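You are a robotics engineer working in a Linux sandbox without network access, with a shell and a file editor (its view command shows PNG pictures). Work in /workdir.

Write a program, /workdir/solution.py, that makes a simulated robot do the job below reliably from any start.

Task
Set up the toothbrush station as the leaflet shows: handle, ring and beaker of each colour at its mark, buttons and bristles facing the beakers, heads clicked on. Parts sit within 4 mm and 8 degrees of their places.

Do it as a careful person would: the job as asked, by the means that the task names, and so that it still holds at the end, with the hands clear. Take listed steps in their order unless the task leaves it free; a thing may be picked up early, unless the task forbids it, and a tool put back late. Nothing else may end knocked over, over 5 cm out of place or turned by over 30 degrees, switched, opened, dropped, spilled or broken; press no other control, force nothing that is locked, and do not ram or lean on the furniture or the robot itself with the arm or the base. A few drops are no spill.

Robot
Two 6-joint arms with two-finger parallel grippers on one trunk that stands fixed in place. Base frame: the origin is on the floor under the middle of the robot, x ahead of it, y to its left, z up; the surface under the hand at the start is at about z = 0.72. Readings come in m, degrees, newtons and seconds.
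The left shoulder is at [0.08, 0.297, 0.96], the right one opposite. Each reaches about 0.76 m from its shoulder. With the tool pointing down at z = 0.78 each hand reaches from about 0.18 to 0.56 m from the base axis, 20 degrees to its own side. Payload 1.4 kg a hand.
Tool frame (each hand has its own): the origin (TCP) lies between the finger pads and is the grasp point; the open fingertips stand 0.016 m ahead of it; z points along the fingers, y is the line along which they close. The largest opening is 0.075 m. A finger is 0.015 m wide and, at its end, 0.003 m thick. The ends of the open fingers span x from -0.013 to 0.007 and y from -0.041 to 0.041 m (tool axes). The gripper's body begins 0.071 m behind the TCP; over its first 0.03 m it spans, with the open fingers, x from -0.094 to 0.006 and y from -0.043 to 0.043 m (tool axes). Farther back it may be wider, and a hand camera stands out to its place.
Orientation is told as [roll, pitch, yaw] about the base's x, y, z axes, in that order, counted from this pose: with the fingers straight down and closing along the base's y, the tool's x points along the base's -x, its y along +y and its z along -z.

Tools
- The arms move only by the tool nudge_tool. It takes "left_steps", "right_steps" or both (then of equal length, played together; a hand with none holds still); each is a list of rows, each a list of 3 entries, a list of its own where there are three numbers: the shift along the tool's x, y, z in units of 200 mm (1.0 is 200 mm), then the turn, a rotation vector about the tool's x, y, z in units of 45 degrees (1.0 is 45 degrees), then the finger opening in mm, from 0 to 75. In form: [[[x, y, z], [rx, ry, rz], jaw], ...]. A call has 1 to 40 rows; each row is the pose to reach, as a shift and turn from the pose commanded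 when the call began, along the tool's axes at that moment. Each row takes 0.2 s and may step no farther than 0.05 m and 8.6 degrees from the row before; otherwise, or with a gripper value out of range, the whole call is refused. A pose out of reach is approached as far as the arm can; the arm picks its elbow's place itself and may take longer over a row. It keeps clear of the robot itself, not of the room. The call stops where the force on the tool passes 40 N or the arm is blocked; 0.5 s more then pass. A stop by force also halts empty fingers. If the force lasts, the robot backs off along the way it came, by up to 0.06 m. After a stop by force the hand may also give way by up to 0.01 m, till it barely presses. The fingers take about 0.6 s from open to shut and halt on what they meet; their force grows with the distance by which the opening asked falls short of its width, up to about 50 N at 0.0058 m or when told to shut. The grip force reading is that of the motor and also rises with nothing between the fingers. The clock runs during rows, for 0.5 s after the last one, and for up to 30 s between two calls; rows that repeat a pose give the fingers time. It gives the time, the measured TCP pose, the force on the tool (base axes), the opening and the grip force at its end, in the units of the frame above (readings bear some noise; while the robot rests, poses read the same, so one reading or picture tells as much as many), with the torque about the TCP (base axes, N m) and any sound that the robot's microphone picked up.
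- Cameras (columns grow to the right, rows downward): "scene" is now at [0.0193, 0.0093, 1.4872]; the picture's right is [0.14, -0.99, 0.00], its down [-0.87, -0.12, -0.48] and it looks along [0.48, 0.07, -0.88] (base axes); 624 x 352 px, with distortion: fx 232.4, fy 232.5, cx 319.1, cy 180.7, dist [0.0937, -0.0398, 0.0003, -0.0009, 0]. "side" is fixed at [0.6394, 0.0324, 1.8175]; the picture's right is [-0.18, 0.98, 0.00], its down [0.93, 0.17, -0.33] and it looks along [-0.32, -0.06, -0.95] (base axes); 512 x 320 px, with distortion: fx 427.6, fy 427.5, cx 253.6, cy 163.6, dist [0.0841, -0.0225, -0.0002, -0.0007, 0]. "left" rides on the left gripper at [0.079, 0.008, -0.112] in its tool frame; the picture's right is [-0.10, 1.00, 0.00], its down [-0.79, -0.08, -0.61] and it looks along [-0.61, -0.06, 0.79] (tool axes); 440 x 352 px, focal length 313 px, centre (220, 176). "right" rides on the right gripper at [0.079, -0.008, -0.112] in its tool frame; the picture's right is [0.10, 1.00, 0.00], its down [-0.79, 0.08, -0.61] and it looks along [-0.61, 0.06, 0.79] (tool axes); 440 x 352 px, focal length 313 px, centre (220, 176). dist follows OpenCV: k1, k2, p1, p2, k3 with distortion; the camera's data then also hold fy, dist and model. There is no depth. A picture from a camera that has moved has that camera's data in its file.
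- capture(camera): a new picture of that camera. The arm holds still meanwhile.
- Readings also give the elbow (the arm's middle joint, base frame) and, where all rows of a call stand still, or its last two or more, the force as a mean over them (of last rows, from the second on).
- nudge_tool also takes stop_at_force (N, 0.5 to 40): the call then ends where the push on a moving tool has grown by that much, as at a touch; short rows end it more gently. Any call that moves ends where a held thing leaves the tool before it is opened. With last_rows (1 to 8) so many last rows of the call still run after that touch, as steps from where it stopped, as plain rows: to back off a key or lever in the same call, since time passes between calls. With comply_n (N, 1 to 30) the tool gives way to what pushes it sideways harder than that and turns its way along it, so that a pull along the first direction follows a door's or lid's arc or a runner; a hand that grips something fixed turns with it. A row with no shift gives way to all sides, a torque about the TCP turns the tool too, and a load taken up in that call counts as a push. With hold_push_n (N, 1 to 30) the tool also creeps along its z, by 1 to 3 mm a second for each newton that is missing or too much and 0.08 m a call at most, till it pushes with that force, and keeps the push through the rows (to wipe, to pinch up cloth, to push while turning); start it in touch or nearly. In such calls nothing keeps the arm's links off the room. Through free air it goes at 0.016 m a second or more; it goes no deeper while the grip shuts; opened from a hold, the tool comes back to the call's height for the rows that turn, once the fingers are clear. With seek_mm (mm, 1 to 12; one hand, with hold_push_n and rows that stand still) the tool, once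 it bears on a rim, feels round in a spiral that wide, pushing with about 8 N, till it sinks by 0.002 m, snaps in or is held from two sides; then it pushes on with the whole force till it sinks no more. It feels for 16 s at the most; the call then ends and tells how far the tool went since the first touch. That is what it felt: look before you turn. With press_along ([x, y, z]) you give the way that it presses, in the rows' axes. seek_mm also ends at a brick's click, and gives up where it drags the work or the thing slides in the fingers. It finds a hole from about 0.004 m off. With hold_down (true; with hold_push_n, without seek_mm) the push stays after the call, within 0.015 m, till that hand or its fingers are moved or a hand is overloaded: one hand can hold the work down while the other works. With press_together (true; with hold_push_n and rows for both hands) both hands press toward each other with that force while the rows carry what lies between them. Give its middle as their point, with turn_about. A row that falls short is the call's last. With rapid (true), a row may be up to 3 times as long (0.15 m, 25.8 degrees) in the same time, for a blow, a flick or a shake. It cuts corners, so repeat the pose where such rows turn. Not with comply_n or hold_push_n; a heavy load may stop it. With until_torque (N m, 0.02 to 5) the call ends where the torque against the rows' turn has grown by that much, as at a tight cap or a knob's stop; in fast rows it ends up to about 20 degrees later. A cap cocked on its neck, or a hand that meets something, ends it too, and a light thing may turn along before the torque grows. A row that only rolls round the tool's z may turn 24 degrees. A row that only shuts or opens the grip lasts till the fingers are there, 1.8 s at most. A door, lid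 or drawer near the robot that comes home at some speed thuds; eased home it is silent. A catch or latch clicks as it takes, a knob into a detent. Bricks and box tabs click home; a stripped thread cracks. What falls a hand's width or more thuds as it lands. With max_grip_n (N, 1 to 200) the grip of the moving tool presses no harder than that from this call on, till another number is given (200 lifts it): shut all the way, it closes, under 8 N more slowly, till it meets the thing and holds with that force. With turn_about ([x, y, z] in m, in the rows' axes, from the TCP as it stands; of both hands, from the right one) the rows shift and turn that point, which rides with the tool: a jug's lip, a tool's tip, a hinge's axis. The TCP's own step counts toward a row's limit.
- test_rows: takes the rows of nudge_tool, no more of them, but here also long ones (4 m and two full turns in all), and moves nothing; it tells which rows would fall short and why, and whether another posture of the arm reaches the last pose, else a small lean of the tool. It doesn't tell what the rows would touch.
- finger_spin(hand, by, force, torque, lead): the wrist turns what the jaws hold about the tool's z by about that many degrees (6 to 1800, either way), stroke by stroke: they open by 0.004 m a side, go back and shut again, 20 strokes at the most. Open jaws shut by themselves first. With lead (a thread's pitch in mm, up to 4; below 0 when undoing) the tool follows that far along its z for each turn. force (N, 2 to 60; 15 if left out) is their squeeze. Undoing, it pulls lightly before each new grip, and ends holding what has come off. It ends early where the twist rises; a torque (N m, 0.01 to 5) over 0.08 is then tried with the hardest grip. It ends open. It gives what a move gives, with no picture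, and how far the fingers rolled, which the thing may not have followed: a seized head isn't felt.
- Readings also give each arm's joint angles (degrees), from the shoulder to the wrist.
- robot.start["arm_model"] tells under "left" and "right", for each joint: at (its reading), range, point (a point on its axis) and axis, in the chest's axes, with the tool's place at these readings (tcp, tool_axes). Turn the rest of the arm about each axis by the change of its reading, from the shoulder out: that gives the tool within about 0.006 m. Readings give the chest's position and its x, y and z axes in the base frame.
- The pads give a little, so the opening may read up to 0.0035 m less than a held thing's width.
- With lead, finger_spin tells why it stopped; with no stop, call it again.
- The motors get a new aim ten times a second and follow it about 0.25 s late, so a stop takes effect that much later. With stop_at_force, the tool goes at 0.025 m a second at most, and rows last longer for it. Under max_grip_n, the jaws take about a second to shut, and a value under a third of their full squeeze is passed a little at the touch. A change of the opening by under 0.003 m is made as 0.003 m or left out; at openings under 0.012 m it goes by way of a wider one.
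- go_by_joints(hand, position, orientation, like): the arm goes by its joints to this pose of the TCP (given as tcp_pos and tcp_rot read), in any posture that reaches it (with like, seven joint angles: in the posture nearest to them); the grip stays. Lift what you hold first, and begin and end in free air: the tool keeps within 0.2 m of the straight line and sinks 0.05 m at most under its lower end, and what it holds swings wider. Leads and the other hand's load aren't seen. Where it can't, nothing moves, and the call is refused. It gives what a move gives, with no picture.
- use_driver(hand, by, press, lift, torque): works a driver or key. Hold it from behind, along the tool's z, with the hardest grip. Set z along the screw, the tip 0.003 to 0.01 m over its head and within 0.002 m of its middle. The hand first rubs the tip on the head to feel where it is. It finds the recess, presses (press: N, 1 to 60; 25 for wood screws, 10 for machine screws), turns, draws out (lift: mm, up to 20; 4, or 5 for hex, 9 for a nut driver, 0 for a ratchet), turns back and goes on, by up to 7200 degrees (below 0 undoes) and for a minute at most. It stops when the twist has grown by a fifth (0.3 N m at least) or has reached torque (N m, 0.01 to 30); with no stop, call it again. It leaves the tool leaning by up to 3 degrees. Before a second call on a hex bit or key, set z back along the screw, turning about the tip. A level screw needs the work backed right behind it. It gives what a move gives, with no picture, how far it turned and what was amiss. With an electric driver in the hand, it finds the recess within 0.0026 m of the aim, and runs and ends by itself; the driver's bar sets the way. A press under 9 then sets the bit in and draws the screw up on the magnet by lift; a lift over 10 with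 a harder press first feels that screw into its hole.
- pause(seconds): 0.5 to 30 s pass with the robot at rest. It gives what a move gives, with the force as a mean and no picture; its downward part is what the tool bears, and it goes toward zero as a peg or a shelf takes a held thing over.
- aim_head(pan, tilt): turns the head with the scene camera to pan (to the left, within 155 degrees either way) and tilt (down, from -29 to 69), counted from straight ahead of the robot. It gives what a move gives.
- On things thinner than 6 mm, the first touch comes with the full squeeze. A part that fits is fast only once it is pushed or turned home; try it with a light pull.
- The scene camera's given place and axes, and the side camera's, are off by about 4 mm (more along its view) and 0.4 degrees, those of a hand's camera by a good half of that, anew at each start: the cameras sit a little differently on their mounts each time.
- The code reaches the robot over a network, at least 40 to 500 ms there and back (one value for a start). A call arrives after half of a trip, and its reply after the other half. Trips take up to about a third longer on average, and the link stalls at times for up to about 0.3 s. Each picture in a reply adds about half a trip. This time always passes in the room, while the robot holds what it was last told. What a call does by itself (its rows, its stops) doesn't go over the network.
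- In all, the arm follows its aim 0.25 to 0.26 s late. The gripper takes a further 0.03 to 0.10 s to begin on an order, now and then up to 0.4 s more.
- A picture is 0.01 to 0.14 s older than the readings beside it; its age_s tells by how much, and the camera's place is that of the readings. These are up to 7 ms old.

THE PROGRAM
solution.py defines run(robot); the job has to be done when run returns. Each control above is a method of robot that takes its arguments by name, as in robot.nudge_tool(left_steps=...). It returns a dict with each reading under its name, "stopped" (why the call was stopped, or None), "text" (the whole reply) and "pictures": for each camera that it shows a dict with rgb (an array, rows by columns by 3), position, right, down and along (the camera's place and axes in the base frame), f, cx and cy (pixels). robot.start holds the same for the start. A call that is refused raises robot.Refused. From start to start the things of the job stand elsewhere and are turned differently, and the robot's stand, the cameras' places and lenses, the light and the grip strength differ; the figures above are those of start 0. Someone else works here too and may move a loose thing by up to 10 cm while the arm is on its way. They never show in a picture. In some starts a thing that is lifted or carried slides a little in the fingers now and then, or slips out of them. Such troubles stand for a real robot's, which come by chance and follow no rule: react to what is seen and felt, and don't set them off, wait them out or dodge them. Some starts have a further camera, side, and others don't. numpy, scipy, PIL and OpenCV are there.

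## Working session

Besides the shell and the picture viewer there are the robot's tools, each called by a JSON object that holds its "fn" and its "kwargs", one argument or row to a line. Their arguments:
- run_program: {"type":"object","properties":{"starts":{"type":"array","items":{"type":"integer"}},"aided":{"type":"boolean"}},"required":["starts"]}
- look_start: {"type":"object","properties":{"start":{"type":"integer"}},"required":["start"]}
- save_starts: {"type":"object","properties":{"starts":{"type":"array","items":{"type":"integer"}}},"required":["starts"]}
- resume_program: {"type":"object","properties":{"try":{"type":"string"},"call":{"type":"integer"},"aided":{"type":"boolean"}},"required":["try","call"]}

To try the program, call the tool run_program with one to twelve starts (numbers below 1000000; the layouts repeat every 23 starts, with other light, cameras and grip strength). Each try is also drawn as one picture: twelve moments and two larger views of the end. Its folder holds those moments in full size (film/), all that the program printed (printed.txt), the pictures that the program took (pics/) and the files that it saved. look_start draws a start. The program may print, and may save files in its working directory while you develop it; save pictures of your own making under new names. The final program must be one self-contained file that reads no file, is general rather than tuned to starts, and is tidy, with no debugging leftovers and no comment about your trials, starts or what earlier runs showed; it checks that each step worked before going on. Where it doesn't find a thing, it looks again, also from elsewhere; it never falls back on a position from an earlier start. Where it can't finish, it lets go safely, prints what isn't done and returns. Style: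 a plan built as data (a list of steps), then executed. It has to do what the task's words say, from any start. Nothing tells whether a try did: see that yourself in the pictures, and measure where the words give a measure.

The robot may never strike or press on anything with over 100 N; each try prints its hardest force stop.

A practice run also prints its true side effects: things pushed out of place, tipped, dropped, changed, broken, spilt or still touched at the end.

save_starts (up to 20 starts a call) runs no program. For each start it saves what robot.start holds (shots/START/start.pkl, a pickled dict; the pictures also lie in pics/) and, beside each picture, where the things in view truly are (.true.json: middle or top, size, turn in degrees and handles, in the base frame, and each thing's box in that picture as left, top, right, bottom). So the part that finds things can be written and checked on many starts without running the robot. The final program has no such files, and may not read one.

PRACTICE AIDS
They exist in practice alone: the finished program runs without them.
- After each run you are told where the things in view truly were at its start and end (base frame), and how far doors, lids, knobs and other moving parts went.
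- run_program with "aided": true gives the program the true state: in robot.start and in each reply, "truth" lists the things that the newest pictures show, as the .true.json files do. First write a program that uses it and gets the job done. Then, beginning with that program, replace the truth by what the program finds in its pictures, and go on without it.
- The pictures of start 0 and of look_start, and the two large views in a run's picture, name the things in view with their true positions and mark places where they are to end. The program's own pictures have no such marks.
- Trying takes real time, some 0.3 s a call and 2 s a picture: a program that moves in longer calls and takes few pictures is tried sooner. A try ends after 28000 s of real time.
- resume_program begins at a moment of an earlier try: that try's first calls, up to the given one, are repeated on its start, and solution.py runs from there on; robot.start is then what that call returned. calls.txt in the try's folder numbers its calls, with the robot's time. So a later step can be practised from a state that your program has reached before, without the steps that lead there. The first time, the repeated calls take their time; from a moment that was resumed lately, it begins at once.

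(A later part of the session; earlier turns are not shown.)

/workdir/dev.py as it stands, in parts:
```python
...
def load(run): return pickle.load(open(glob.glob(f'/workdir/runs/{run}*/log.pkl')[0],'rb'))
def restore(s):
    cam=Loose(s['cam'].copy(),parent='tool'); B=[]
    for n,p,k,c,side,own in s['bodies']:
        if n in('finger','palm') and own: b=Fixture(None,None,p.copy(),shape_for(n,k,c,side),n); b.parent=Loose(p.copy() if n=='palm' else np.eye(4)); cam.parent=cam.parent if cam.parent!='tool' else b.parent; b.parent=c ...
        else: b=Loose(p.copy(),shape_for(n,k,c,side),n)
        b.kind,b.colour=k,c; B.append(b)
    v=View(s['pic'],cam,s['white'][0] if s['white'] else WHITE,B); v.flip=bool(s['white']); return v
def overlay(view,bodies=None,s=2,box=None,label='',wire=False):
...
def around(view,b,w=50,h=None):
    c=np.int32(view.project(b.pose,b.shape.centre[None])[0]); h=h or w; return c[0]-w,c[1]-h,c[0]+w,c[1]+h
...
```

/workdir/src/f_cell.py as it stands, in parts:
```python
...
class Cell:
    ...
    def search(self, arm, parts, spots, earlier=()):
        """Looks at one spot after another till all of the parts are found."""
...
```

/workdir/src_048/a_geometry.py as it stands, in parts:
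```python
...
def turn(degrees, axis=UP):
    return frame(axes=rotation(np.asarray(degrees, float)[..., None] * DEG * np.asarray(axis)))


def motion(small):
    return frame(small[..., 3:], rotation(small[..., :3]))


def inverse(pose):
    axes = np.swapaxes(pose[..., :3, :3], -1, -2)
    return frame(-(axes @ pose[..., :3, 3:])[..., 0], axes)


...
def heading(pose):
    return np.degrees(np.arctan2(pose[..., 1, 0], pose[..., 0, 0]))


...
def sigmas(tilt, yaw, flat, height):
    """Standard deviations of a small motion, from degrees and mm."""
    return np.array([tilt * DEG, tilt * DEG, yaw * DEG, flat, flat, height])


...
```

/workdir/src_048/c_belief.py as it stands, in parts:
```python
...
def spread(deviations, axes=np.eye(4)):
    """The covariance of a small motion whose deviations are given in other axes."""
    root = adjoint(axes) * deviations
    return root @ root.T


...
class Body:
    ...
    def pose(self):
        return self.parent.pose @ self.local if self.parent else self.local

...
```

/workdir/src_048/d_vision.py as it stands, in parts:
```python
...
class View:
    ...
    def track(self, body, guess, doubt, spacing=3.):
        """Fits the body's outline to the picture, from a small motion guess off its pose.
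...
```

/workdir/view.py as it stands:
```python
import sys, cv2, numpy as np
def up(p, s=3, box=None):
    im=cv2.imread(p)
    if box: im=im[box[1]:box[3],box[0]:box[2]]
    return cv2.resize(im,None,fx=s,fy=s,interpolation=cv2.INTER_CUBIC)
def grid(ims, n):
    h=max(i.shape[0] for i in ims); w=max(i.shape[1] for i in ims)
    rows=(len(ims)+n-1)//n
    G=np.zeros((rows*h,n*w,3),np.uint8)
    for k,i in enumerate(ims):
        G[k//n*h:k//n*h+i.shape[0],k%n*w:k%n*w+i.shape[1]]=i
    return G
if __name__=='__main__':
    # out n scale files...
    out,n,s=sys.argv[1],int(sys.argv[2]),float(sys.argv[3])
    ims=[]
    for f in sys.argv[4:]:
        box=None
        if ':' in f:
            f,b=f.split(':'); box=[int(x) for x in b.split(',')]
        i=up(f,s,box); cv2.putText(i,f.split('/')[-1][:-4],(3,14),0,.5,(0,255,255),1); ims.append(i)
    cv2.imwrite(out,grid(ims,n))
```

{"fn": "run_program", "kwargs": {
  "starts": [1012,1013,1014,1015,1016,1017,1018,1019,1020,1021,1022,1023]
}}

```text
start 1012: the program ran to its end; ended at 1709 s after 751 calls; force stops 0; side effects: none; picture: runs/051_start1012/film.png
truly, at the start (base frame, m): toothbrush station base middle [0.414, 0.006, 0.737], turned -100.0 degrees; blue brush handle middle [0.47, 0.284, 0.796], turned -90.0 degrees; pink brush handle middle [0.47, 0.408, 0.796], turned -90.0 degrees; green brush handle middle [0.47, 0.222, 0.796], turned -90.0 degrees; yellow brush handle middle [0.47, 0.346, 0.796], turned -90.0 degrees; blue rinsing beaker middle [0.385, -0.37, 0.764], turned -90.0 degrees; pink rinsing beaker middle [0.29, -0.26, 0.764], turned -90.0 degrees; green rinsing beaker middle [0.385, -0.26, 0.764], turned -90.0 degrees; yellow rinsing beaker middle [0.29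, -0.37, 0.764], turned -90.0 degrees; mint toothpaste dispenser middle [0.478, -0.39, 0.779], turned -90.0 degrees; sand timer middle [0.429, -0.201, 0.766], turned -154.0 degrees; orange toothpaste dispenser middle [0.478, -0.24, 0.779], turned -90.0 degrees; brush head middle [0.373, 0.408, 0.76], turned -90.0 degrees; brush head middle [0.373, 0.346, 0.76], turned -90.0 degrees; brush head middle [0.373, 0.284, 0.76], turned -90.0 degrees; brush head middle [0.373, 0.222, 0.76], turned -90.0 degrees
truly, at the end (base frame, m): toothbrush station base middle [0.414, 0.006, 0.737], turned -100.0 degrees; blue brush handle middle [0.472, 0.109, 0.801], turned -100.0 degrees; pink brush handle middle [0.46, 0.035, 0.801], turned -100.0 degrees; green brush handle middle [0.448, -0.037, 0.801], turned -100.0 degrees; yellow brush handle middle [0.435, -0.11, 0.801], turned -100.0 degrees; yellow marker ring middle [0.435, -0.111, 0.85], turned -51.0 degrees; blue rinsing beaker middle [0.405, 0.121, 0.769], turned -130.0 degrees; pink rinsing beaker middle [0.394, 0.047, 0.769], turned -20.0 degrees; green rinsing beaker middle [0.382, -0.025, 0.769], turned -150.0 degrees; yellow rinsing beaker middle [0.369, -0.098, 0.769], turned 1.0 degrees; mint toothpaste dispenser middle [0.466, 0.072, 0.784], turned -121.0 degrees; sand timer middle [0.454, 0.0, 0.771], turned -145.0 degrees; orange toothpaste dispenser middle [0.442, -0.074, 0.784], turned -82.0 degrees; brush head middle [0.433, -0.11, 0.889], turned -101.0 degrees; brush head middle [0.47, 0.109, 0.889], turned -101.0 degrees; brush head middle [0.445, -0.037, 0.889], turned -89.0 degrees

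start 1013: the program ran to its end; ended at 1903 s after 797 calls; force stops 0; side effects: none; picture: runs/051_start1013/film.png
truly, at the start (base frame, m): toothbrush station base middle [0.38, -0.003, 0.737], turned -121.0 degrees; blue brush handle middle [0.466, 0.283, 0.796], turned -88.0 degrees; blue marker ring middle [0.246, 0.348, 0.729], turned -158.0 degrees; pink brush handle middle [0.462, 0.407, 0.796], turned -88.0 degrees; pink marker ring middle [0.276, 0.236, 0.729], turned 62.0 degrees; green brush handle middle [0.468, 0.221, 0.796], turned -88.0 degrees; green marker ring middle [0.306, 0.377, 0.729], turned 146.0 degrees; yellow brush handle middle [0.464, 0.345, 0.796], turned -88.0 degrees; yellow marker ring middle [0.326, 0.269, 0.729], turned 9.0 degrees; blue rinsing beaker middle [0.39, -0.371, 0.764], turned -86.0 degrees; pink rinsing beaker middle [0.287, -0.268, 0.764], turned -86.0 degrees; green rinsing beaker middle [0.382, -0.262, 0.764], turned -86.0 degrees; yellow rinsing beaker middle [0.295, -0.378, 0.764], turned -86.0 degrees; mint toothpaste dispenser middle [0.484, -0.385, 0.779], turned -86.0 degrees; sand timer middle [0.479, -0.31, 0.766], turned -86.0 degrees; orange toothpaste dispenser middle [0.474, -0.236, 0.779], turned -86.0 degrees
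truly, at the end (base frame, m): toothbrush station base middle [0.372, -0.004, 0.737], turned -90.0 degrees; blue brush handle middle [0.411, 0.107, 0.801], turned -90.0 degrees; blue marker ring middle [0.411, 0.107, 0.85], turned -86.0 degrees; pink brush handle middle [0.411, 0.033, 0.801], turned -90.0 degrees; pink marker ring middle [0.411, 0.033, 0.85], turned -22.0 degrees; green brush handle middle [0.412, -0.041, 0.801], turned -89.0 degrees; green marker ring middle [0.412, -0.041, 0.85], turned 111.0 degrees; yellow brush handle middle [0.413, -0.115, 0.801], turned -90.0 degrees; yellow marker ring middle [0.413, -0.115, 0.85], turned -42.0 degrees; blue rinsing beaker middle [0.344, 0.108, 0.769], turned -85.0 degrees; pink rinsing beaker middle [0.345, 0.034, 0.769], turned -116.0 degrees; green rinsing beaker middle [0.344, -0.042, 0.769], turned -137.0 degrees; yellow rinsing beaker middle [0.344, -0.116, 0.769], turned -96.0 degrees; mint toothpaste dispenser middle [0.412, 0.07, 0.784], turned -108.0 degrees; sand timer middle [0.412, -0.004, 0.771], turned -37.0 degrees; orange toothpaste dispenser middle [0.413, -0.078, 0.784], turned -72.0 degrees

start 1014: the program ran to its end; ended at 2054 s after 822 calls; force stops 0; side effects: none; picture: runs/051_start1014/film.png
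truly, at the start (base frame, m): toothbrush station base middle [0.36, -0.054, 0.737], turned -42.0 degrees; blue brush handle middle [0.47, 0.234, 0.796], turned -90.0 degrees; blue marker ring middle [0.336, 0.33, 0.729], turned -155.0 degrees; pink brush handle middle [0.47, 0.358, 0.796], turned -90.0 degrees; pink marker ring middle [0.277, 0.197, 0.729], turned 61.0 degrees; green brush handle middle [0.47, 0.172, 0.796], turned -90.0 degrees; green marker ring middle [0.311, 0.377, 0.729], turned -143.0 degrees; yellow brush handle middle [0.47, 0.296, 0.796], turned -90.0 degrees; yellow marker ring middle [0.34, 0.268, 0.729], turned -13.0 degrees; blue rinsing beaker middle [0.385, -0.42, 0.764], turned -90.0 degrees; pink rinsing beaker middle [0.29, -0.31, 0.764], turned -90.0 degrees; green rinsing beaker middle [0.385, -0.31, 0.764], turned -90.0 degrees; yellow rinsing beaker middle [0.29, -0.42, 0.764], turned -90.0 degrees; mint toothpaste dispenser middle [0.478, -0.44, 0.779], turned -90.0 degrees; sand timer middle [0.478, -0.365, 0.766], turned -90.0 degrees; orange toothpaste dispenser middle [0.478, -0.29, 0.779], turned -90.0 degrees
truly, at the end (base frame, m): toothbrush station base middle [0.383, -0.047, 0.737], turned -90.0 degrees; blue brush handle middle [0.423, 0.064, 0.801], turned -90.0 degrees; blue marker ring middle [0.423, 0.064, 0.85], turned 176.0 degrees; pink brush handle middle [0.423, -0.01, 0.801], turned -90.0 degrees; pink marker ring middle [0.422, -0.01, 0.85], turned 3.0 degrees; green brush handle middle [0.423, -0.084, 0.801], turned -90.0 degrees; yellow brush handle middle [0.424, -0.158, 0.801], turned -89.0 degrees; yellow marker ring middle [0.423, -0.157, 0.85], turned -67.0 degrees; blue rinsing beaker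 middle [0.355, 0.064, 0.769], turned -79.0 degrees; pink rinsing beaker middle [0.356, -0.011, 0.769], turned -109.0 degrees; green rinsing beaker middle [0.357, -0.083, 0.769], turned -122.0 degrees; yellow rinsing beaker middle [0.357, -0.157, 0.769], turned -110.0 degrees; mint toothpaste dispenser middle [0.423, 0.027, 0.784], turned -99.0 degrees; sand timer middle [0.424, -0.046, 0.771], turned -42.0 degrees; orange toothpaste dispenser middle [0.423, -0.121, 0.784], turned -53.0 degrees; brush head middle [0.422, -0.158, 0.889], turned -88.0 degrees

start 1015: the program ran to its end; ended at 1557 s after 697 calls; force stops 0; side effects: none; picture: runs/051_start1015/film.png
truly, at the start (base frame, m): toothbrush station base middle [0.532, 0.045, 0.737], turned 61.0 degrees; blue brush handle middle [0.62, 0.334, 0.796], turned -90.0 degrees; blue marker ring middle [0.4, 0.42, 0.729], turned 125.0 degrees; pink brush handle middle [0.62, 0.458, 0.796], turned -90.0 degrees; pink marker ring middle [0.483, 0.262, 0.729], turned -115.0 degrees; green brush handle middle [0.62, 0.272, 0.796], turned -90.0 degrees; green marker ring middle [0.491, 0.45, 0.729], turned 93.0 degrees; yellow brush handle middle [0.62, 0.396, 0.796], turned -90.0 degrees; yellow marker ring middle [0.411, 0.328, 0.729], turned -18.0 degrees; blue rinsing beaker middle [0.526, -0.319, 0.764], turned -92.0 degrees; pink rinsing beaker middle [0.434, -0.206, 0.764], turned -92.0 degrees; green rinsing beaker middle [0.529, -0.209, 0.764], turned -92.0 degrees; yellow rinsing beaker middle [0.431, -0.316, 0.764], turned -92.0 degrees; mint toothpaste dispenser middle [0.619, -0.341, 0.779], turned -92.0 degrees; sand timer middle [0.621, -0.267, 0.766], turned -92.0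 degrees; orange toothpaste dispenser middle [0.623, -0.192, 0.779], turned -92.0 degrees
truly, at the end (base frame, m): toothbrush station base middle [0.452, 0.052, 0.737], turned -90.0 degrees; blue brush handle middle [0.492, 0.163, 0.801], turned -90.0 degrees; blue marker ring middle [0.492, 0.163, 0.85], turned 115.0 degrees; pink brush handle middle [0.492, 0.088, 0.801], turned -90.0 degrees; pink marker ring middle [0.492, 0.088, 0.85], turned -113.0 degrees; green brush handle middle [0.492, 0.015, 0.801], turned -90.0 degrees; green marker ring middle [0.492, 0.015, 0.85], turned 67.0 degrees; yellow brush handle middle [0.492, -0.059, 0.801], turned -90.0 degrees; yellow marker ring middle [0.492, -0.06, 0.85], turned -24.0 degrees; blue rinsing beaker middle [0.425, 0.163, 0.769], turned -102.0 degrees; pink rinsing beaker middle [0.425, 0.089, 0.769], turned -52.0 degrees; green rinsing beaker middle [0.424, 0.014, 0.769], turned -72.0 degrees; yellow rinsing beaker middle [0.424, -0.058, 0.769], turned -72.0 degrees; mint toothpaste dispenser middle [0.493, 0.126, 0.784], turned -100.0 degrees; sand timer middle [0.493, 0.052, 0.771], turned -142.0 degrees; orange toothpaste dispenser middle [0.493, -0.022, 0.784], turned -71.0 degrees

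start 1016: the program ran to its end; ended at 1843 s after 757 calls; force stops 0; side effects: none; picture: runs/051_start1016/film.png
truly, at the start (base frame, m): toothbrush station base middle [0.41, -0.101, 0.737], turned -139.0 degrees; blue brush handle middle [0.52, 0.184, 0.796], turned -90.0 degrees; blue marker ring middle [0.312, 0.245, 0.729], turned -132.0 degrees; pink brush handle middle [0.52, 0.308, 0.796], turned -90.0 degrees; pink marker ring middle [0.32, 0.125, 0.729], turned -172.0 degrees; green brush handle middle [0.52, 0.122, 0.796], turned -90.0 degrees; green marker ring middle [0.316, 0.309, 0.729], turned -55.0 degrees; yellow brush handle middle [0.52, 0.246, 0.796], turned -90.0 degrees; yellow marker ring middle [0.358, 0.158, 0.729], turned -54.0 degrees; blue rinsing beaker middle [0.435, -0.47, 0.764], turned -90.0 degrees; pink rinsing beaker middle [0.34, -0.36, 0.764], turned -90.0 degrees; green rinsing beaker middle [0.435, -0.36, 0.764], turned -90.0 degrees; yellow rinsing beaker middle [0.34, -0.47, 0.764], turned -90.0 degrees; mint toothpaste dispenser middle [0.528, -0.49, 0.779], turned -90.0 degrees; sand timer middle [0.528, -0.415, 0.766], turned -90.0 degrees; orange toothpaste dispenser middle [0.528, -0.34, 0.779], turned -90.0 degrees
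truly, at the end (base frame, m): toothbrush station base middle [0.371, -0.08, 0.737], turned -94.0 degrees; blue brush handle middle [0.419, 0.028, 0.801], turned -94.0 degrees; blue marker ring middle [0.419, 0.028, 0.85], turned -116.0 degrees; pink brush handle middle [0.413, -0.046, 0.801], turned -94.0 degrees; pink marker ring middle [0.413, -0.046, 0.85], turned -161.0 degrees; green brush handle middle [0.408, -0.12, 0.801], turned -94.0 degrees; green marker ring middle [0.407, -0.12, 0.85], turned -33.0 degrees; yellow brush handle middle [0.402, -0.193, 0.801], turned -95.0 degrees; yellow marker ring middle [0.402, -0.194, 0.85], turned -113.0 degrees; blue rinsing beaker middle [0.351, 0.033, 0.769], turned -75.0 degrees; pink rinsing beaker middle [0.346, -0.04, 0.769], turned -105.0 degrees; green rinsing beaker middle [0.34, -0.114, 0.769], turned -54.0 degrees; yellow rinsing beaker middle [0.336, -0.188, 0.769], turned -25.0 degrees; mint toothpaste dispenser middle [0.417, -0.009, 0.784], turned -105.0 degrees; sand timer middle [0.411, -0.083, 0.771], turned -34.0 degrees; orange toothpaste dispenser middle [0.405, -0.156, 0.784], turned -76.0 degrees

start 1017: the program ran to its end; ended at 1816 s after 787 calls; force stops 0; side effects: none; picture: runs/051_start1017/film.png
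truly, at the start (base frame, m): toothbrush station base middle [0.541, 0.043, 0.737], turned -86.0 degrees; blue brush handle middle [0.57, 0.334, 0.796], turned -90.0 degrees; blue marker ring middle [0.438, 0.372, 0.729], turned 5.0 degrees; pink brush handle middle [0.57, 0.458, 0.796], turned -90.0 degrees; pink marker ring middle [0.416, 0.263, 0.729], turned -54.0 degrees; green brush handle middle [0.57, 0.272, 0.796], turned -90.0 degrees; green marker ring middle [0.367, 0.466, 0.729], turned 47.0 degrees; yellow brush handle middle [0.57, 0.396, 0.796], turned -90.0 degrees; yellow marker ring middle [0.364, 0.315, 0.729], turned 95.0 degrees; blue rinsing beaker middle [0.483, -0.319, 0.764], turned -88.0 degrees; pink rinsing beaker middle [0.384, -0.213, 0.764], turned -88.0 degrees; green rinsing beaker middle [0.479, -0.209, 0.764], turned -88.0 degrees; yellow rinsing beaker middle [0.388, -0.323, 0.764], turned -88.0 degrees; mint toothpaste dispenser middle [0.577, -0.336, 0.779], turned -88.0 degrees; sand timer middle [0.574, -0.261, 0.766], turned -88.0 degrees; orange toothpaste dispenser middle [0.571, -0.186, 0.779], turned -88.0 degrees
truly, at the end (base frame, m): toothbrush station base middle [0.457, 0.044, 0.737], turned -87.0 degrees; blue brush handle middle [0.492, 0.156, 0.801], turned -87.0 degrees; blue marker ring middle [0.492, 0.157, 0.85], turned 11.0 degrees; pink brush handle middle [0.495, 0.082, 0.801], turned -88.0 degrees; pink marker ring middle [0.495, 0.082, 0.85], turned 24.0 degrees; green brush handle middle [0.498, 0.009, 0.801], turned -88.0 degrees; green marker ring middle [0.498, 0.008, 0.85], turned 49.0 degrees; yellow brush handle middle [0.501, -0.066, 0.801], turned -88.0 degrees; yellow marker ring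 middle [0.501, -0.066, 0.85], turned 125.0 degrees; blue rinsing beaker middle [0.423, 0.153, 0.769], turned -107.0 degrees; pink rinsing beaker middle [0.427, 0.079, 0.769], turned -105.0 degrees; green rinsing beaker middle [0.431, 0.007, 0.769], turned -65.0 degrees; yellow rinsing beaker middle [0.433, -0.069, 0.769], turned -95.0 degrees; mint toothpaste dispenser middle [0.494, 0.12, 0.784], turned -104.0 degrees; sand timer middle [0.497, 0.046, 0.771], turned -136.0 degrees; orange toothpaste dispenser middle [0.5, -0.028, 0.784], turned -66.0 degrees

start 1018: the program ran to its end; ended at 1759 s after 768 calls; force stops 0; side effects: none; picture: runs/051_start1018/film.png
truly, at the start (base frame, m): toothbrush station base middle [0.483, -0.061, 0.737], turned 75.0 degrees; blue brush handle middle [0.563, 0.237, 0.796], turned -92.0 degrees; blue marker ring middle [0.365, 0.325, 0.729], turned 59.0 degrees; pink brush handle middle [0.567, 0.361, 0.796], turned -92.0 degrees; pink marker ring middle [0.364, 0.195, 0.729], turned -15.0 degrees; green brush handle middle [0.561, 0.175, 0.796], turned -92.0 degrees; green marker ring middle [0.349, 0.393, 0.729], turned -70.0 degrees; yellow brush handle middle [0.565, 0.299, 0.796], turned -92.0 degrees; yellow marker ring middle [0.416, 0.251, 0.729], turned -138.0 degrees; blue rinsing beaker middle [0.474, -0.422, 0.764], turned -90.0 degrees; pink rinsing beaker middle [0.378, -0.313, 0.764], turned -90.0 degrees; green rinsing beaker middle [0.473, -0.312, 0.764], turned -90.0 degrees; yellow rinsing beaker middle [0.379, -0.423, 0.764], turned -90.0 degrees; mint toothpaste dispenser middle [0.567, -0.442, 0.779], turned -90.0 degrees; sand timer middle [0.566, -0.367, 0.766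], turned -90.0 degrees; orange toothpaste dispenser middle [0.566, -0.292, 0.779], turned -90.0 degrees
truly, at the end (base frame, m): toothbrush station base middle [0.41, -0.037, 0.737], turned -90.0 degrees; blue brush handle middle [0.451, 0.074, 0.801], turned -91.0 degrees; blue marker ring middle [0.451, 0.073, 0.85], turned 64.0 degrees; pink brush handle middle [0.45, 0.0, 0.801], turned -90.0 degrees; pink marker ring middle [0.45, 0.0, 0.85], turned -24.0 degrees; green brush handle middle [0.45, -0.074, 0.801], turned -91.0 degrees; green marker ring middle [0.45, -0.074, 0.85], turned -64.0 degrees; yellow brush handle middle [0.449, -0.148, 0.801], turned -90.0 degrees; yellow marker ring middle [0.449, -0.148, 0.85], turned -168.0 degrees; blue rinsing beaker middle [0.383, 0.075, 0.769], turned -119.0 degrees; pink rinsing beaker middle [0.382, -0.001, 0.769], turned -118.0 degrees; green rinsing beaker middle [0.383, -0.073, 0.769], turned -49.0 degrees; yellow rinsing beaker middle [0.382, -0.148, 0.769], turned -68.0 degrees; mint toothpaste dispenser middle [0.451, 0.037, 0.784], turned -108.0 degrees; sand timer middle [0.451, -0.037, 0.771], turned -40.0 degrees; orange toothpaste dispenser middle [0.45, -0.111, 0.784], turned -73.0 degrees

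start 1019: the program ran to its end; ended at 1843 s after 769 calls; force stops 0; side effects: none; picture: runs/051_start1019/film.png
truly, at the start (base frame, m): toothbrush station base middle [0.522, 0.01, 0.737], turned 94.0 degrees; blue brush handle middle [0.57, 0.284, 0.796], turned -90.0 degrees; blue marker ring middle [0.435, 0.332, 0.729], turned 178.0 degrees; pink brush handle middle [0.57, 0.408, 0.796], turned -90.0 degrees; pink marker ring middle [0.36, 0.242, 0.729], turned 95.0 degrees; green brush handle middle [0.57, 0.222, 0.796], turned -90.0 degrees; green marker ring middle [0.355, 0.396, 0.729], turned 22.0 degrees; yellow brush handle middle [0.57, 0.346, 0.796], turned -90.0 degrees; yellow marker ring middle [0.347, 0.305, 0.729], turned 166.0 degrees; blue rinsing beaker middle [0.475, -0.368, 0.764], turned -90.0 degrees; pink rinsing beaker middle [0.379, -0.259, 0.764], turned -90.0 degrees; green rinsing beaker middle [0.474, -0.258, 0.764], turned -90.0 degrees; yellow rinsing beaker middle [0.38, -0.369, 0.764], turned -90.0 degrees; mint toothpaste dispenser middle [0.568, -0.388, 0.779], turned -90.0 degrees; sand timer middle [0.568, -0.313, 0.766], turned -90.0 degrees; orange toothpaste dispenser middle [0.567, -0.238, 0.779], turned -90.0 degrees
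truly, at the end (base frame, m): toothbrush station base middle [0.449, 0.004, 0.737], turned -89.0 degrees; blue brush handle middle [0.486, 0.116, 0.801], turned -89.0 degrees; blue marker ring middle [0.486, 0.115, 0.85], turned 177.0 degrees; pink brush handle middle [0.488, 0.042, 0.801], turned -89.0 degrees; pink marker ring middle [0.487, 0.042, 0.85], turned 95.0 degrees; green brush handle middle [0.489, -0.032, 0.801], turned -89.0 degrees; green marker ring middle [0.489, -0.031, 0.85], turned 14.0 degrees; yellow brush handle middle [0.491, -0.106, 0.801], turned -89.0 degrees; yellow marker ring middle [0.491, -0.106, 0.85], turned 118.0 degrees; blue rinsing beaker middle [0.418, 0.114, 0.769], turned -109.0 degrees; pink rinsing beaker middle [0.42, 0.04, 0.769], turned -109.0 degrees; green rinsing beaker middle [0.423, -0.033, 0.769], turned -49.0 degrees; yellow rinsing beaker middle [0.424, -0.108, 0.769], turned -79.0 degrees; mint toothpaste dispenser middle [0.488, 0.08, 0.784], turned -100.0 degrees; sand timer middle [0.489, 0.006, 0.771], turned -140.0 degrees; orange toothpaste dispenser middle [0.491, -0.069, 0.784], turned -70.0 degrees

start 1020: the program ran to its end; ended at 1721 s after 742 calls; force stops 0; side effects: none; picture: runs/051_start1020/film.png
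truly, at the start (base frame, m): toothbrush station base middle [0.514, 0.111, 0.737], turned -91.0 degrees; blue brush handle middle [0.62, 0.384, 0.796], turned -90.0 degrees; blue marker ring middle [0.486, 0.467, 0.729], turned 70.0 degrees; pink brush handle middle [0.62, 0.508, 0.796], turned -90.0 degrees; pink marker ring middle [0.44, 0.322, 0.729], turned -90.0 degrees; green brush handle middle [0.62, 0.322, 0.796], turned -90.0 degrees; green marker ring middle [0.484, 0.503, 0.729], turned -11.0 degrees; yellow brush handle middle [0.62, 0.446, 0.796], turned -90.0 degrees; yellow marker ring middle [0.424, 0.362, 0.729], turned 102.0 degrees; blue rinsing beaker middle [0.533, -0.27, 0.764], turned -87.0 degrees; pink rinsing beaker middle [0.433, -0.164, 0.764], turned -87.0 degrees; green rinsing beaker middle [0.528, -0.16, 0.764], turned -87.0 degrees; yellow rinsing beaker middle [0.438, -0.274, 0.764], turned -87.0 degrees; mint toothpaste dispenser middle [0.627, -0.285, 0.779], turned -87.0 degrees; sand timer middle [0.623, -0.21, 0.766], turned -87.0 degrees; orange toothpaste dispenser middle [0.62, -0.135, 0.779], turned -87.0 degrees
truly, at the end (base frame, m): toothbrush station base middle [0.458, 0.107, 0.737], turned -90.0 degrees; blue brush handle middle [0.498, 0.219, 0.801], turned -89.0 degrees; blue marker ring middle [0.498, 0.219, 0.85], turned 111.0 degrees; pink brush handle middle [0.498, 0.144, 0.801], turned -90.0 degrees; pink marker ring middle [0.498, 0.144, 0.85], turned -102.0 degrees; green brush handle middle [0.498, 0.071, 0.801], turned -90.0 degrees; green marker ring middle [0.498, 0.07, 0.85], turned -22.0 degrees; yellow brush handle middle [0.499, -0.003, 0.801], turned -90.0 degrees; yellow marker ring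 middle [0.499, -0.003, 0.85], turned 105.0 degrees; blue rinsing beaker middle [0.43, 0.217, 0.769], turned -74.0 degrees; pink rinsing beaker middle [0.431, 0.145, 0.769], turned -47.0 degrees; green rinsing beaker middle [0.43, 0.07, 0.769], turned -68.0 degrees; yellow rinsing beaker middle [0.431, -0.004, 0.769], turned -69.0 degrees; mint toothpaste dispenser middle [0.498, 0.182, 0.784], turned -108.0 degrees; sand timer middle [0.499, 0.108, 0.771], turned -135.0 degrees; orange toothpaste dispenser middle [0.499, 0.033, 0.784], turned -71.0 degrees

start 1021: the program ran to its end; ended at 1865 s after 756 calls; force stops 0; side effects: none; picture: runs/051_start1021/film.png
truly, at the start (base frame, m): toothbrush station base middle [0.505, 0.104, 0.737], turned -100.0 degrees; blue brush handle middle [0.62, 0.384, 0.796], turned -90.0 degrees; blue marker ring middle [0.44, 0.446, 0.729], turned -90.0 degrees; pink brush handle middle [0.62, 0.508, 0.796], turned -90.0 degrees; pink marker ring middle [0.402, 0.349, 0.729], turned -89.0 degrees; green brush handle middle [0.62, 0.322, 0.796], turned -90.0 degrees; green marker ring middle [0.483, 0.485, 0.729], turned 25.0 degrees; yellow brush handle middle [0.62, 0.446, 0.796], turned -90.0 degrees; yellow marker ring middle [0.468, 0.401, 0.729], turned -70.0 degrees; blue rinsing beaker middle [0.535, -0.27, 0.764], turned -90.0 degrees; pink rinsing beaker middle [0.44, -0.16, 0.764], turned -90.0 degrees; green rinsing beaker middle [0.535, -0.16, 0.764], turned -90.0 degrees; yellow rinsing beaker middle [0.44, -0.27, 0.764], turned -90.0 degrees; mint toothpaste dispenser middle [0.628, -0.29, 0.779], turned -90.0 degrees; sand timer middle [0.628, -0.215, 0.766], turned -90.0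 degrees; orange toothpaste dispenser middle [0.628, -0.14, 0.779], turned -90.0 degrees
truly, at the end (base frame, m): toothbrush station base middle [0.454, 0.111, 0.737], turned -90.0 degrees; blue brush handle middle [0.493, 0.222, 0.801], turned -90.0 degrees; blue marker ring middle [0.493, 0.222, 0.85], turned -88.0 degrees; pink brush handle middle [0.493, 0.148, 0.801], turned -90.0 degrees; pink marker ring middle [0.493, 0.148, 0.85], turned -88.0 degrees; green brush handle middle [0.493, 0.074, 0.801], turned -90.0 degrees; green marker ring middle [0.493, 0.074, 0.85], turned -7.0 degrees; yellow brush handle middle [0.494, 0.0, 0.801], turned -90.0 degrees; yellow marker ring middle [0.494, 0.0, 0.85], turned -69.0 degrees; blue rinsing beaker middle [0.426, 0.223, 0.769], turned -89.0 degrees; pink rinsing beaker middle [0.426, 0.149, 0.769], turned -50.0 degrees; green rinsing beaker middle [0.427, 0.075, 0.769], turned -70.0 degrees; yellow rinsing beaker middle [0.427, 0.0, 0.769], turned -70.0 degrees; mint toothpaste dispenser middle [0.494, 0.185, 0.784], turned -104.0 degrees; sand timer middle [0.494, 0.112, 0.771], turned -136.0 degrees; orange toothpaste dispenser middle [0.494, 0.037, 0.784], turned -71.0 degrees

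start 1022: the program ran to its end; ended at 1549 s after 659 calls; force stops 0; side effects: none; picture: runs/051_start1022/film.png
truly, at the start (base frame, m): toothbrush station base middle [0.438, 0.1, 0.737], turned -80.0 degrees; blue brush handle middle [0.52, 0.384, 0.796], turned -90.0 degrees; blue marker ring middle [0.328, 0.454, 0.729], turned -70.0 degrees; pink brush handle middle [0.52, 0.508, 0.796], turned -90.0 degrees; pink marker ring middle [0.297, 0.357, 0.729], turned 162.0 degrees; green brush handle middle [0.52, 0.322, 0.796], turned -90.0 degrees; green marker ring middle [0.313, 0.521, 0.729], turned -14.0 degrees; yellow brush handle middle [0.52, 0.446, 0.796], turned -90.0 degrees; yellow marker ring middle [0.382, 0.431, 0.729], turned -158.0 degrees; blue rinsing beaker middle [0.435, -0.27, 0.764], turned -90.0 degrees; pink rinsing beaker middle [0.34, -0.16, 0.764], turned -90.0 degrees; green rinsing beaker middle [0.435, -0.16, 0.764], turned -90.0 degrees; yellow rinsing beaker middle [0.34, -0.27, 0.764], turned -90.0 degrees; mint toothpaste dispenser middle [0.528, -0.29, 0.779], turned -90.0 degrees; sand timer middle [0.528, -0.215, 0.766], turned -90.0 degrees; orange toothpaste dispenser middle [0.528, -0.14, 0.779], turned -90.0 degrees
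truly, at the end (base frame, m): toothbrush station base middle [0.438, 0.1, 0.737], turned -80.0 degrees; blue brush handle middle [0.458, 0.216, 0.801], turned -80.0 degrees; blue marker ring middle [0.458, 0.216, 0.85], turned -64.0 degrees; pink brush handle middle [0.471, 0.143, 0.801], turned -80.0 degrees; pink marker ring middle [0.47, 0.143, 0.85], turned 172.0 degrees; green brush handle middle [0.483, 0.071, 0.801], turned -80.0 degrees; green marker ring middle [0.483, 0.071, 0.85], turned -101.0 degrees; yellow brush handle middle [0.496, -0.002, 0.801], turned -80.0 degrees; yellow marker ring middle [0.496, -0.003, 0.85], turned -149.0 degrees; blue rinsing beaker middle [0.391, 0.205, 0.769], turned -90.0 degrees; pink rinsing beaker middle [0.405, 0.133, 0.769], turned -19.0 degrees; green rinsing beaker middle [0.417, 0.058, 0.769], turned -59.0 degrees; yellow rinsing beaker middle [0.43, -0.014, 0.769], turned -100.0 degrees; mint toothpaste dispenser middle [0.465, 0.18, 0.784], turned -91.0 degrees; sand timer middle [0.478, 0.108, 0.771], turned -131.0 degrees; orange toothpaste dispenser middle [0.49, 0.035, 0.784], turned -58.0 degrees

start 1023: the program ran to its end; ended at 1915 s after 707 calls; force stops 0; side effects: none; picture: runs/051_start1023/film.png
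truly, at the start (base frame, m): toothbrush station base middle [0.379, 0.076, 0.737], turned -173.0 degrees; blue brush handle middle [0.469, 0.374, 0.796], turned -90.0 degrees; blue marker ring middle [0.255, 0.443, 0.729], turned 149.0 degrees; pink brush handle middle [0.47, 0.498, 0.796], turned -90.0 degrees; pink marker ring middle [0.284, 0.348, 0.729], turned -81.0 degrees; green brush handle middle [0.469, 0.312, 0.796], turned -90.0 degrees; green marker ring middle [0.248, 0.513, 0.729], turned -145.0 degrees; yellow brush handle middle [0.47, 0.436, 0.796], turned -90.0 degrees; yellow marker ring middle [0.33, 0.396, 0.729], turned 49.0 degrees; blue rinsing beaker middle [0.378, -0.267, 0.764], turned -90.0 degrees; pink rinsing beaker middle [0.284, -0.156, 0.764], turned -90.0 degrees; green rinsing beaker middle [0.379, -0.157, 0.764], turned -90.0 degrees; yellow rinsing beaker middle [0.283, -0.266, 0.764], turned -90.0 degrees; mint toothpaste dispenser middle [0.471, -0.287, 0.779], turned -90.0 degrees; sand timer middle [0.471, -0.212, 0.766], turned -90.0 degrees; orange toothpaste dispenser middle [0.472, -0.137, 0.779], turned -90.0 degrees
truly, at the end (base frame, m): toothbrush station base middle [0.395, 0.097, 0.737], turned -90.0 degrees; blue brush handle middle [0.435, 0.208, 0.801], turned -90.0 degrees; pink brush handle middle [0.435, 0.134, 0.801], turned -90.0 degrees; pink marker ring middle [0.434, 0.133, 0.85], turned -168.0 degrees; green brush handle middle [0.435, 0.06, 0.801], turned -90.0 degrees; yellow brush handle middle [0.435, -0.014, 0.801], turned -90.0 degrees; yellow marker ring middle [0.435, -0.014, 0.85], turned 70.0 degrees; blue rinsing beaker middle [0.366, 0.208, 0.769], turned -40.0 degrees; pink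 rinsing beaker middle [0.367, 0.134, 0.769], turned -148.0 degrees; green rinsing beaker middle [0.368, 0.061, 0.769], turned -50.0 degrees; yellow rinsing beaker middle [0.368, -0.014, 0.769], turned -140.0 degrees; mint toothpaste dispenser middle [0.435, 0.171, 0.784], turned -119.0 degrees; sand timer middle [0.435, 0.097, 0.771], turned -137.0 degrees; orange toothpaste dispenser middle [0.435, 0.023, 0.784], turned -71.0 degrees; brush head middle [0.433, -0.014, 0.889], turned -87.0 degrees; brush head middle [0.433, 0.06, 0.889], turned -92.0 degrees
```

```bash
cd /workdir; cat heads.py; cat > t85.py <<'EOF'
import glob, json, numpy as np
from dev import *
rows=[]
for d in sorted(glob.glob('shots/*')):
    T={}
    for f in glob.glob(d+'/**/*.true.json', recursive=True):
        j=json.load(open(f)); th=j if isinstance(j,list) else j.get('things',j)
        for t in th: T[(t['name'],tuple(t['centre']))]=t
    h=[t['yaw'] for k,t in T.items() if 'head' in k[0]]; b=[t['yaw'] for k,t in T.items() if 'handle' in k[0]]
    if h: print(d, 'handles',np.round(b),'heads',np.round(h))
for d in sorted(glob.glob('runs/04[4-7]_*/log.pkl')):
    L=pickle.load(open(d,'rb')); out=[]
    for c in ('blue','pink','green','yellow'):
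        S=[s for s in L['views'] if s['note']==f'set in the {c} head']
        if not S: continue
        def rel(s):
            B={b[0]:b[1] for b in s['bodies']}
            return (round(heading(inverse(B['left tray'])@B[c+' head'])), *(inverse(B['left tray'])@B[c+' head'])[:2,3].round().astype(int).tolist()) if c+' head' in B else None
        out.append((rel(S[0])[0], rel(S[min(2,len(S)-1)])))
    print(d[5:18], out)
EOF
python3 t85.py 2>&1 | cut -c1-200; grep -n -A10 "def head_shape" src/b_shapes.py; grep -n -A22 "def tray_shape" src/b_shapes.py
```

```text
import sys,glob,re
for f in sorted(glob.glob(f'/workdir/runs/{sys.argv[1]}*/say.txt')):
    cur=None; rows=[]
    for l in open(f):
        if l.startswith('=='):
            w=l.split(); cur=dict(t=w[4][0]+w[6],p=[],g='',d='',pr='',tc='',felt='') if len(w)>5 and w[5]==(sys.argv[2] if len(sys.argv)>2 else 'head') else None
            if cur: rows.append(cur)
        if not cur: continue
        n=[float(x) for x in re.findall(r'-?\d+\.?\d*',l)]; F=lambda a:','.join(f'{x:g}' for x in a)
        if l.startswith('   grasp'): cur['g']=F([round(x) for x in n[1:3]])
        if l.startswith('   peck'): cur['p'].append(n)
        if l.startswith('   felt'): cur['felt']=F(n[:1])
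        if l.startswith('   touch'): cur['tc']=F(n)
        if l.startswith('   down'): cur['d']=F(n[:3])
        if l.startswith(('   press','   push')): cur['pr']=F(n[:4])
    for c in rows:
        if c['p']: print(f.split('/')[-2][9:],c['t'],'g',c['g'],'f',c['felt'],'1st',F(c['p'][0][2:5]),'t',c['tc'],'n',len(c['p']),F(c['p'][-1][:2]),'>',F(c['p'][-1][2:5]),'d',c['d'],'p',c['pr'])
shots/14 handles [-90. -90. -90. -90.] heads [-90. -90. -90.]
shots/222 handles [-90. -90. -90.] heads [-90.]
044_start460/ [(0, (0, -31, -6)), (0, (0, 32, -6)), (1, (1, 94, -6)), (0, (0, -93, -6))]
044_start463/ [(-1, (-1, 31, -8)), (1, (0, 94, -8)), (-1, (-3, -32, -8)), (33, (34, -94, -7))]
044_start464/ [(-1, (1, 31, -9)), (-3, (-1, -31, -9)), (1, (-1, 93, -8)), (-1, (-2, -94, -8))]
044_start465/ [(-1, (0, 94, -7)), (1, (1, 31, -7)), (2, (0, -94, -6)), (0, (1, -31, -7))]
044_start467/ [(-1, (-1, -31, -8)), (0, (0, -94, -8)), (0, (0, 31, -8)), (0, (-1, 93, -8))]
044_start468/ [(-2, (-2, 31, -8)), (0, (0, 93, -8)), (-1, (-1, -31, -7)), (-1, (0, -94, -7))]
044_start471/ [(-1, (1, 94, -7)), (0, (0, 31, -6)), (0, (0, -94, -6)), (0, (1, -31, -6))]
044_start475/ [(0, (1, 31, -7)), (0, (1, -94, -6)), (0, (0, -31, -7)), (0, (2, 93, 1))]
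044_start476/ [(0, (0, 31, -8)), (-1, (-2, 93, -8)), (-1, (0, -31, -8)), (-1, (-1, -94, -7))]
044_start477/ [(0, (0, 30, -7)), (-1, (0, -31, -7)), (1, (-1, -94, -8)), (0, (-2, 94, -8))]
044_start481/ [(0, (0, 31, -8)), (-2, (-2, -31, -8)), (0, (1, 94, -8)), (-1, (-2, -94, -7))]
044_start482/ [(-2, (-3, -31, -8)), (-1, (-1, -94, -7)), (1, (-3, 31, -7))]
046_start485/ [(0, (0, 94, -6)), (1, (1, 31, -6)), (0, (0, -94, -5)), (-1, (-1, -32, -6))]
046_start489/ [(-1, (0, -31, -8)), (-1, (-1, 31, -8)), (0, (-1, -94, -8)), (0, (1, 94, -8))]
047_start507/ [(0, (1, 95, -7)), (0, (0, 32, -6)), (0, (2, -93, -7)), (-1, (0, -31, -7))]
047_start508/ [(1, (2, 32, -6)), (0, (1, 94, -6)), (0, (0, -31, -7)), (-1, (-1, -94, -5))]
047_start512/ [(0, (0, -31, -8)), (0, (1, 31, -8)), (1, (-1, -94, -8)), (0, (1, 94, -8))]
047_start515/ [(0, (0, 94, -8)), (-2, (-1, -31, -8)), (-1, (-1, 31, -8)), (-4, (-2, -94, -7))]
047_start516/ [(0, (1, 94, -7)), (-1, (0, 31, -7)), (-2, (0, -31, -7)), (0, (-1, -94, -7))]
047_start518/ [(0, (1, 94, -7)), (-3, (-1, 32, -7)), (-3, (-1, -31, -8)), (-4, (-2, -94, -7))]
047_start519/ [(0, (1, 31, -7)), (-1, (-1, -31, -7)), (-1, (0, 94, -7)), (-1, (-1, -94, -7))]
047_start520/ [(-1, (0, 31, -7)), (-1, (-1, -31, -6)), (1, (2, 94, -6)), (38, (38, -94, -6))]
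047_start524/ [(0, (0, 95, -6)), (1, (1, 32, -6)), (-1, (1, -93, -6)), (0, (0, -31, -5))]
047_start525/ [(6, (6, 130, -38)), (11, (11, 186, 16))]
047_start526/ [(-1, (-1, -31, -6)), (-1, (0, 31, -6)), (0, (1, -94, -6)), (-1, (0, 94, -6))]
047_start528/ [(-1, (-1, -31, -7)), (0, (0, -94, -7)), (0, (0, 31, -7)), (1, (2, 94, -7))]
128:def head_shape(_):
129-    neck, brush = 35.5, 47.5
130-    return Shape([Solid('white', lathe([(0, 6.85), (.6, 7.25), (6, 7.3), (14, 7.05), (24, 5.4), (neck, 3.2)])),
131-                  Solid('white', lathe([(neck, 3.2), (brush, 2.75)])),
132-                  Solid('white', np.r_[box((-5, 5), (-2, 2), (brush + 1, 69)), box((-4, 4), (-2, 2), (brush, 70))]),
133-                  Solid('white', box((-4.4, 4.4), (-11.7, -2), (49.5, 68)))])
134-
135-
136-def dispenser_shape(colour):
137-    return Shape([Solid('white', lathe([(0, 13), (32, 13)])),
138-                  Solid(colour, lathe([(32, 12.7), (83.5, 12.7)])),
99:def tray_shape(hand):
100-    """The left tray (0) has a rack, a row of pegs and a row of studs; the right one a rack."""
101-    (x, y), lip = TRAY_HALF, (0, LIP_TOP)
102-    solids = [Solid('tray', box((LIP_WIDTH - x, x - LIP_WIDTH), (LIP_WIDTH - y, y - LIP_WIDTH),
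103-                                (0, 1))),
104-              Solid('tray', box((-RACK_HALF[hand], RACK_HALF[hand]),
105-                                (RACK_Y[hand] - 20, RACK_Y[hand] + 20), (TRAY_FLOOR, RACK_TOP)))]
106-    for side in (-1, 1):
107-        solids += [Solid('tray', box((side * x, side * (x - LIP_WIDTH)), (3 - y, y - 3), lip)),
108-                   Solid('tray', box((3 - x, x - 3), (side * y, side * (y - LIP_WIDTH)), lip))]
109-    for across in (-93, -31, 31, 93) if hand == 0 else ():
110-        solids += [Solid(None, lathe([(TRAY_FLOOR, r), (TRAY_FLOOR + h, r)], across, along)[::4])
111-                   for along, r, h in ((-90, 4, 4), (-5, 1.6, 14))]
112-    return Shape(solids, grain=2.)
113-
114-
115-def handle_shape(colour):
116-    button = lathe([(9.5, 5.5), (10.7, 5.5)])[:, [0, 2, 1]] * [1, -1, 1] + [0, 0, 83.6]
117-    return Shape([Solid(colour, bevelled([(0, 10.8, 8.6, 4.4), (1.5, 11.9, 9.7, 5),
118-                                          (SHOULDER_Z - 2, 11.9, 9.7, 5), (SHOULDER_Z, 10.5, 8.3, 4.5)])),
119-                  Solid('white', button),
120-                  Solid('white', lathe([(SHOULDER_Z, 5.4), (COLLAR_TOP, 5.4)])),
121-                  Solid(None, lathe([(COLLAR_TOP, 2.2), (SHAFT_TOP, 2.2)]))])
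```

```bash
cd /workdir; ls runs/051_start1012/pics/*.png | sort -t/ -k4 -n | xargs -n1 basename | sed 's/.png//' | tr '\n' ' ' | cut -c1-2600; grep -c . runs/051_start1012/calls.txt
```

```text
000_left 000_right 000_scene 000_side 005_scene 007_left 010_left 014_right 016_right 020_left 023_left 025_left 028_left 030_left 034_right 037_right 039_right 043_left 046_left 050_left 056_left 059_right 062_left 063_right 067_left 069_right 081_right 084_left 086_left 090_left 093_left 095_right 098_left 099_right 102_left 105_right 117_right 119_left 123_left 126_left 133_left 135_right 138_left 139_right 142_left 144_right 154_right 156_left 159_left 162_left 165_left 168_right 170_left 171_right 174_left 177_right 188_right 191_left 193_left 199_left 207_left 209_right 212_left 213_right 216_left 218_right 225_right 241_right 242_left 244_left 248_left 254_left 264_left 266_right 268_left 269_right 273_left 275_right 278_right 288_right 289_left 291_left 293_left 299_left 308_left 310_right 312_left 313_right 316_left 318_right 325_right 361_right 362_left 365_left 367_left 373_left 380_left 382_right 385_left 386_right 389_left 391_right 394_right 403_right 404_left 407_left 409_left 415_left 419_left 421_right 423_left 424_right 427_left 430_right 439_right 441_left 443_left 450_left 455_left 457_right 462_left 463_right 466_left 468_right 486_right 487_left 490_left 492_left 498_left 504_left 506_right 511_left 512_right 516_left 518_right 538_right 539_left 541_left 543_left 549_left 552_left 554_right 556_left 557_right 560_left 562_right 572_right 574_right 576_right 579_right 584_right 587_left 590_right 591_left 593_left 595_right 596_left 599_right 601_left 610_left 612_right 615_right 618_right 622_right 624_left 626_right 627_left 629_left 631_right 632_left 635_right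 637_left 647_left 649_right 651_right 654_right 658_right 660_left 662_right 663_left 665_left 667_right 668_left 671_right 673_left 684_left 685_right 688_right 690_right 693_right 697_right 699_left 701_right 702_left 705_right 707_left 716_left 719_left 721_right 723_right 726_right 729_right 731_left 733_right 734_left 737_right 739_left 746_left 749_left 751_right 753_right 756_right 759_right 761_left 763_right 764_left 767_right 769_left 777_left 780_left 782_right 785_right 788_right 791_right 793_left 795_right 796_left 799_right 801_left 802_right 809_left 812_left 
751
```

```bash
cd /workdir; cat > t86.py <<'EOF'
from dev import *
ims=[]
for run in ('044_start463','047_start520'):
    L=load(run)
    S=[s for s in L['views'] if s['note']=='set in the yellow head']
    print(run,[round(heading(inverse({b[0]:b[1] for b in s['bodies']}['base'])@{b[0]:b[1] for b in s['bodies']}['yellow head'])) for s in S])
    for k,s in enumerate(S[:3]+S[-1:]):
        v=restore(s); b=[b for b in v.bodies if b.name=='yellow head'][0]; t=[b for b in v.bodies if b.name==('left tray' if k<3 else 'base')][0]
        D=spread(sigmas(.7,.5,2,2)); f0=v.track(b,v.search(b,D),D)
        b.pose=b.pose@turn(heading(t.pose)-heading(b.pose)); f=v.track(b,v.search(b,D),D); b.pose=b.pose@motion(f.small)
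        print('  ',k,'as was',f0.count,round(f0.share,2),'squared',f.count,round(f.share,2))
        ims.append(cv2.resize(overlay(v,[b],s=2,box=around(v,b,80,110)),(320,440)))
for n in ('490_left','492_left','498_left','504_left','511_left','516_left','538_right','539_left'):
    im=cv2.imread(f'runs/051_start1012/pics/{n}.png')[::-1,::-1]; ims.append(cv2.resize(np.ascontiguousarray(im[:,92:348]),(320,440)))
cv2.imwrite('v/a.png',tiles(ims,4))
EOF
rm -f v/a.png; python3 t86.py
```

```text
044_start463 [33, 34, 35, 35, 35, -1, -1, 0, 0, 0]
   0 as was 35 0.66 squared 35 0.89
   1 as was 98 0.74 squared 96 0.93
   2 as was 50 1.0 squared 48 1.0
   3 as was 55 0.87 squared 55 0.87
047_start520 [31, 30, 31, 31, 31, -1, -1, 0, 0, 0]
   0 as was 37 0.76 squared 36 0.97
   1 as was 99 0.73 squared 97 0.93
   2 as was 48 1.0 squared 48 1.0
   3 as was 59 0.79 squared 59 0.77
```

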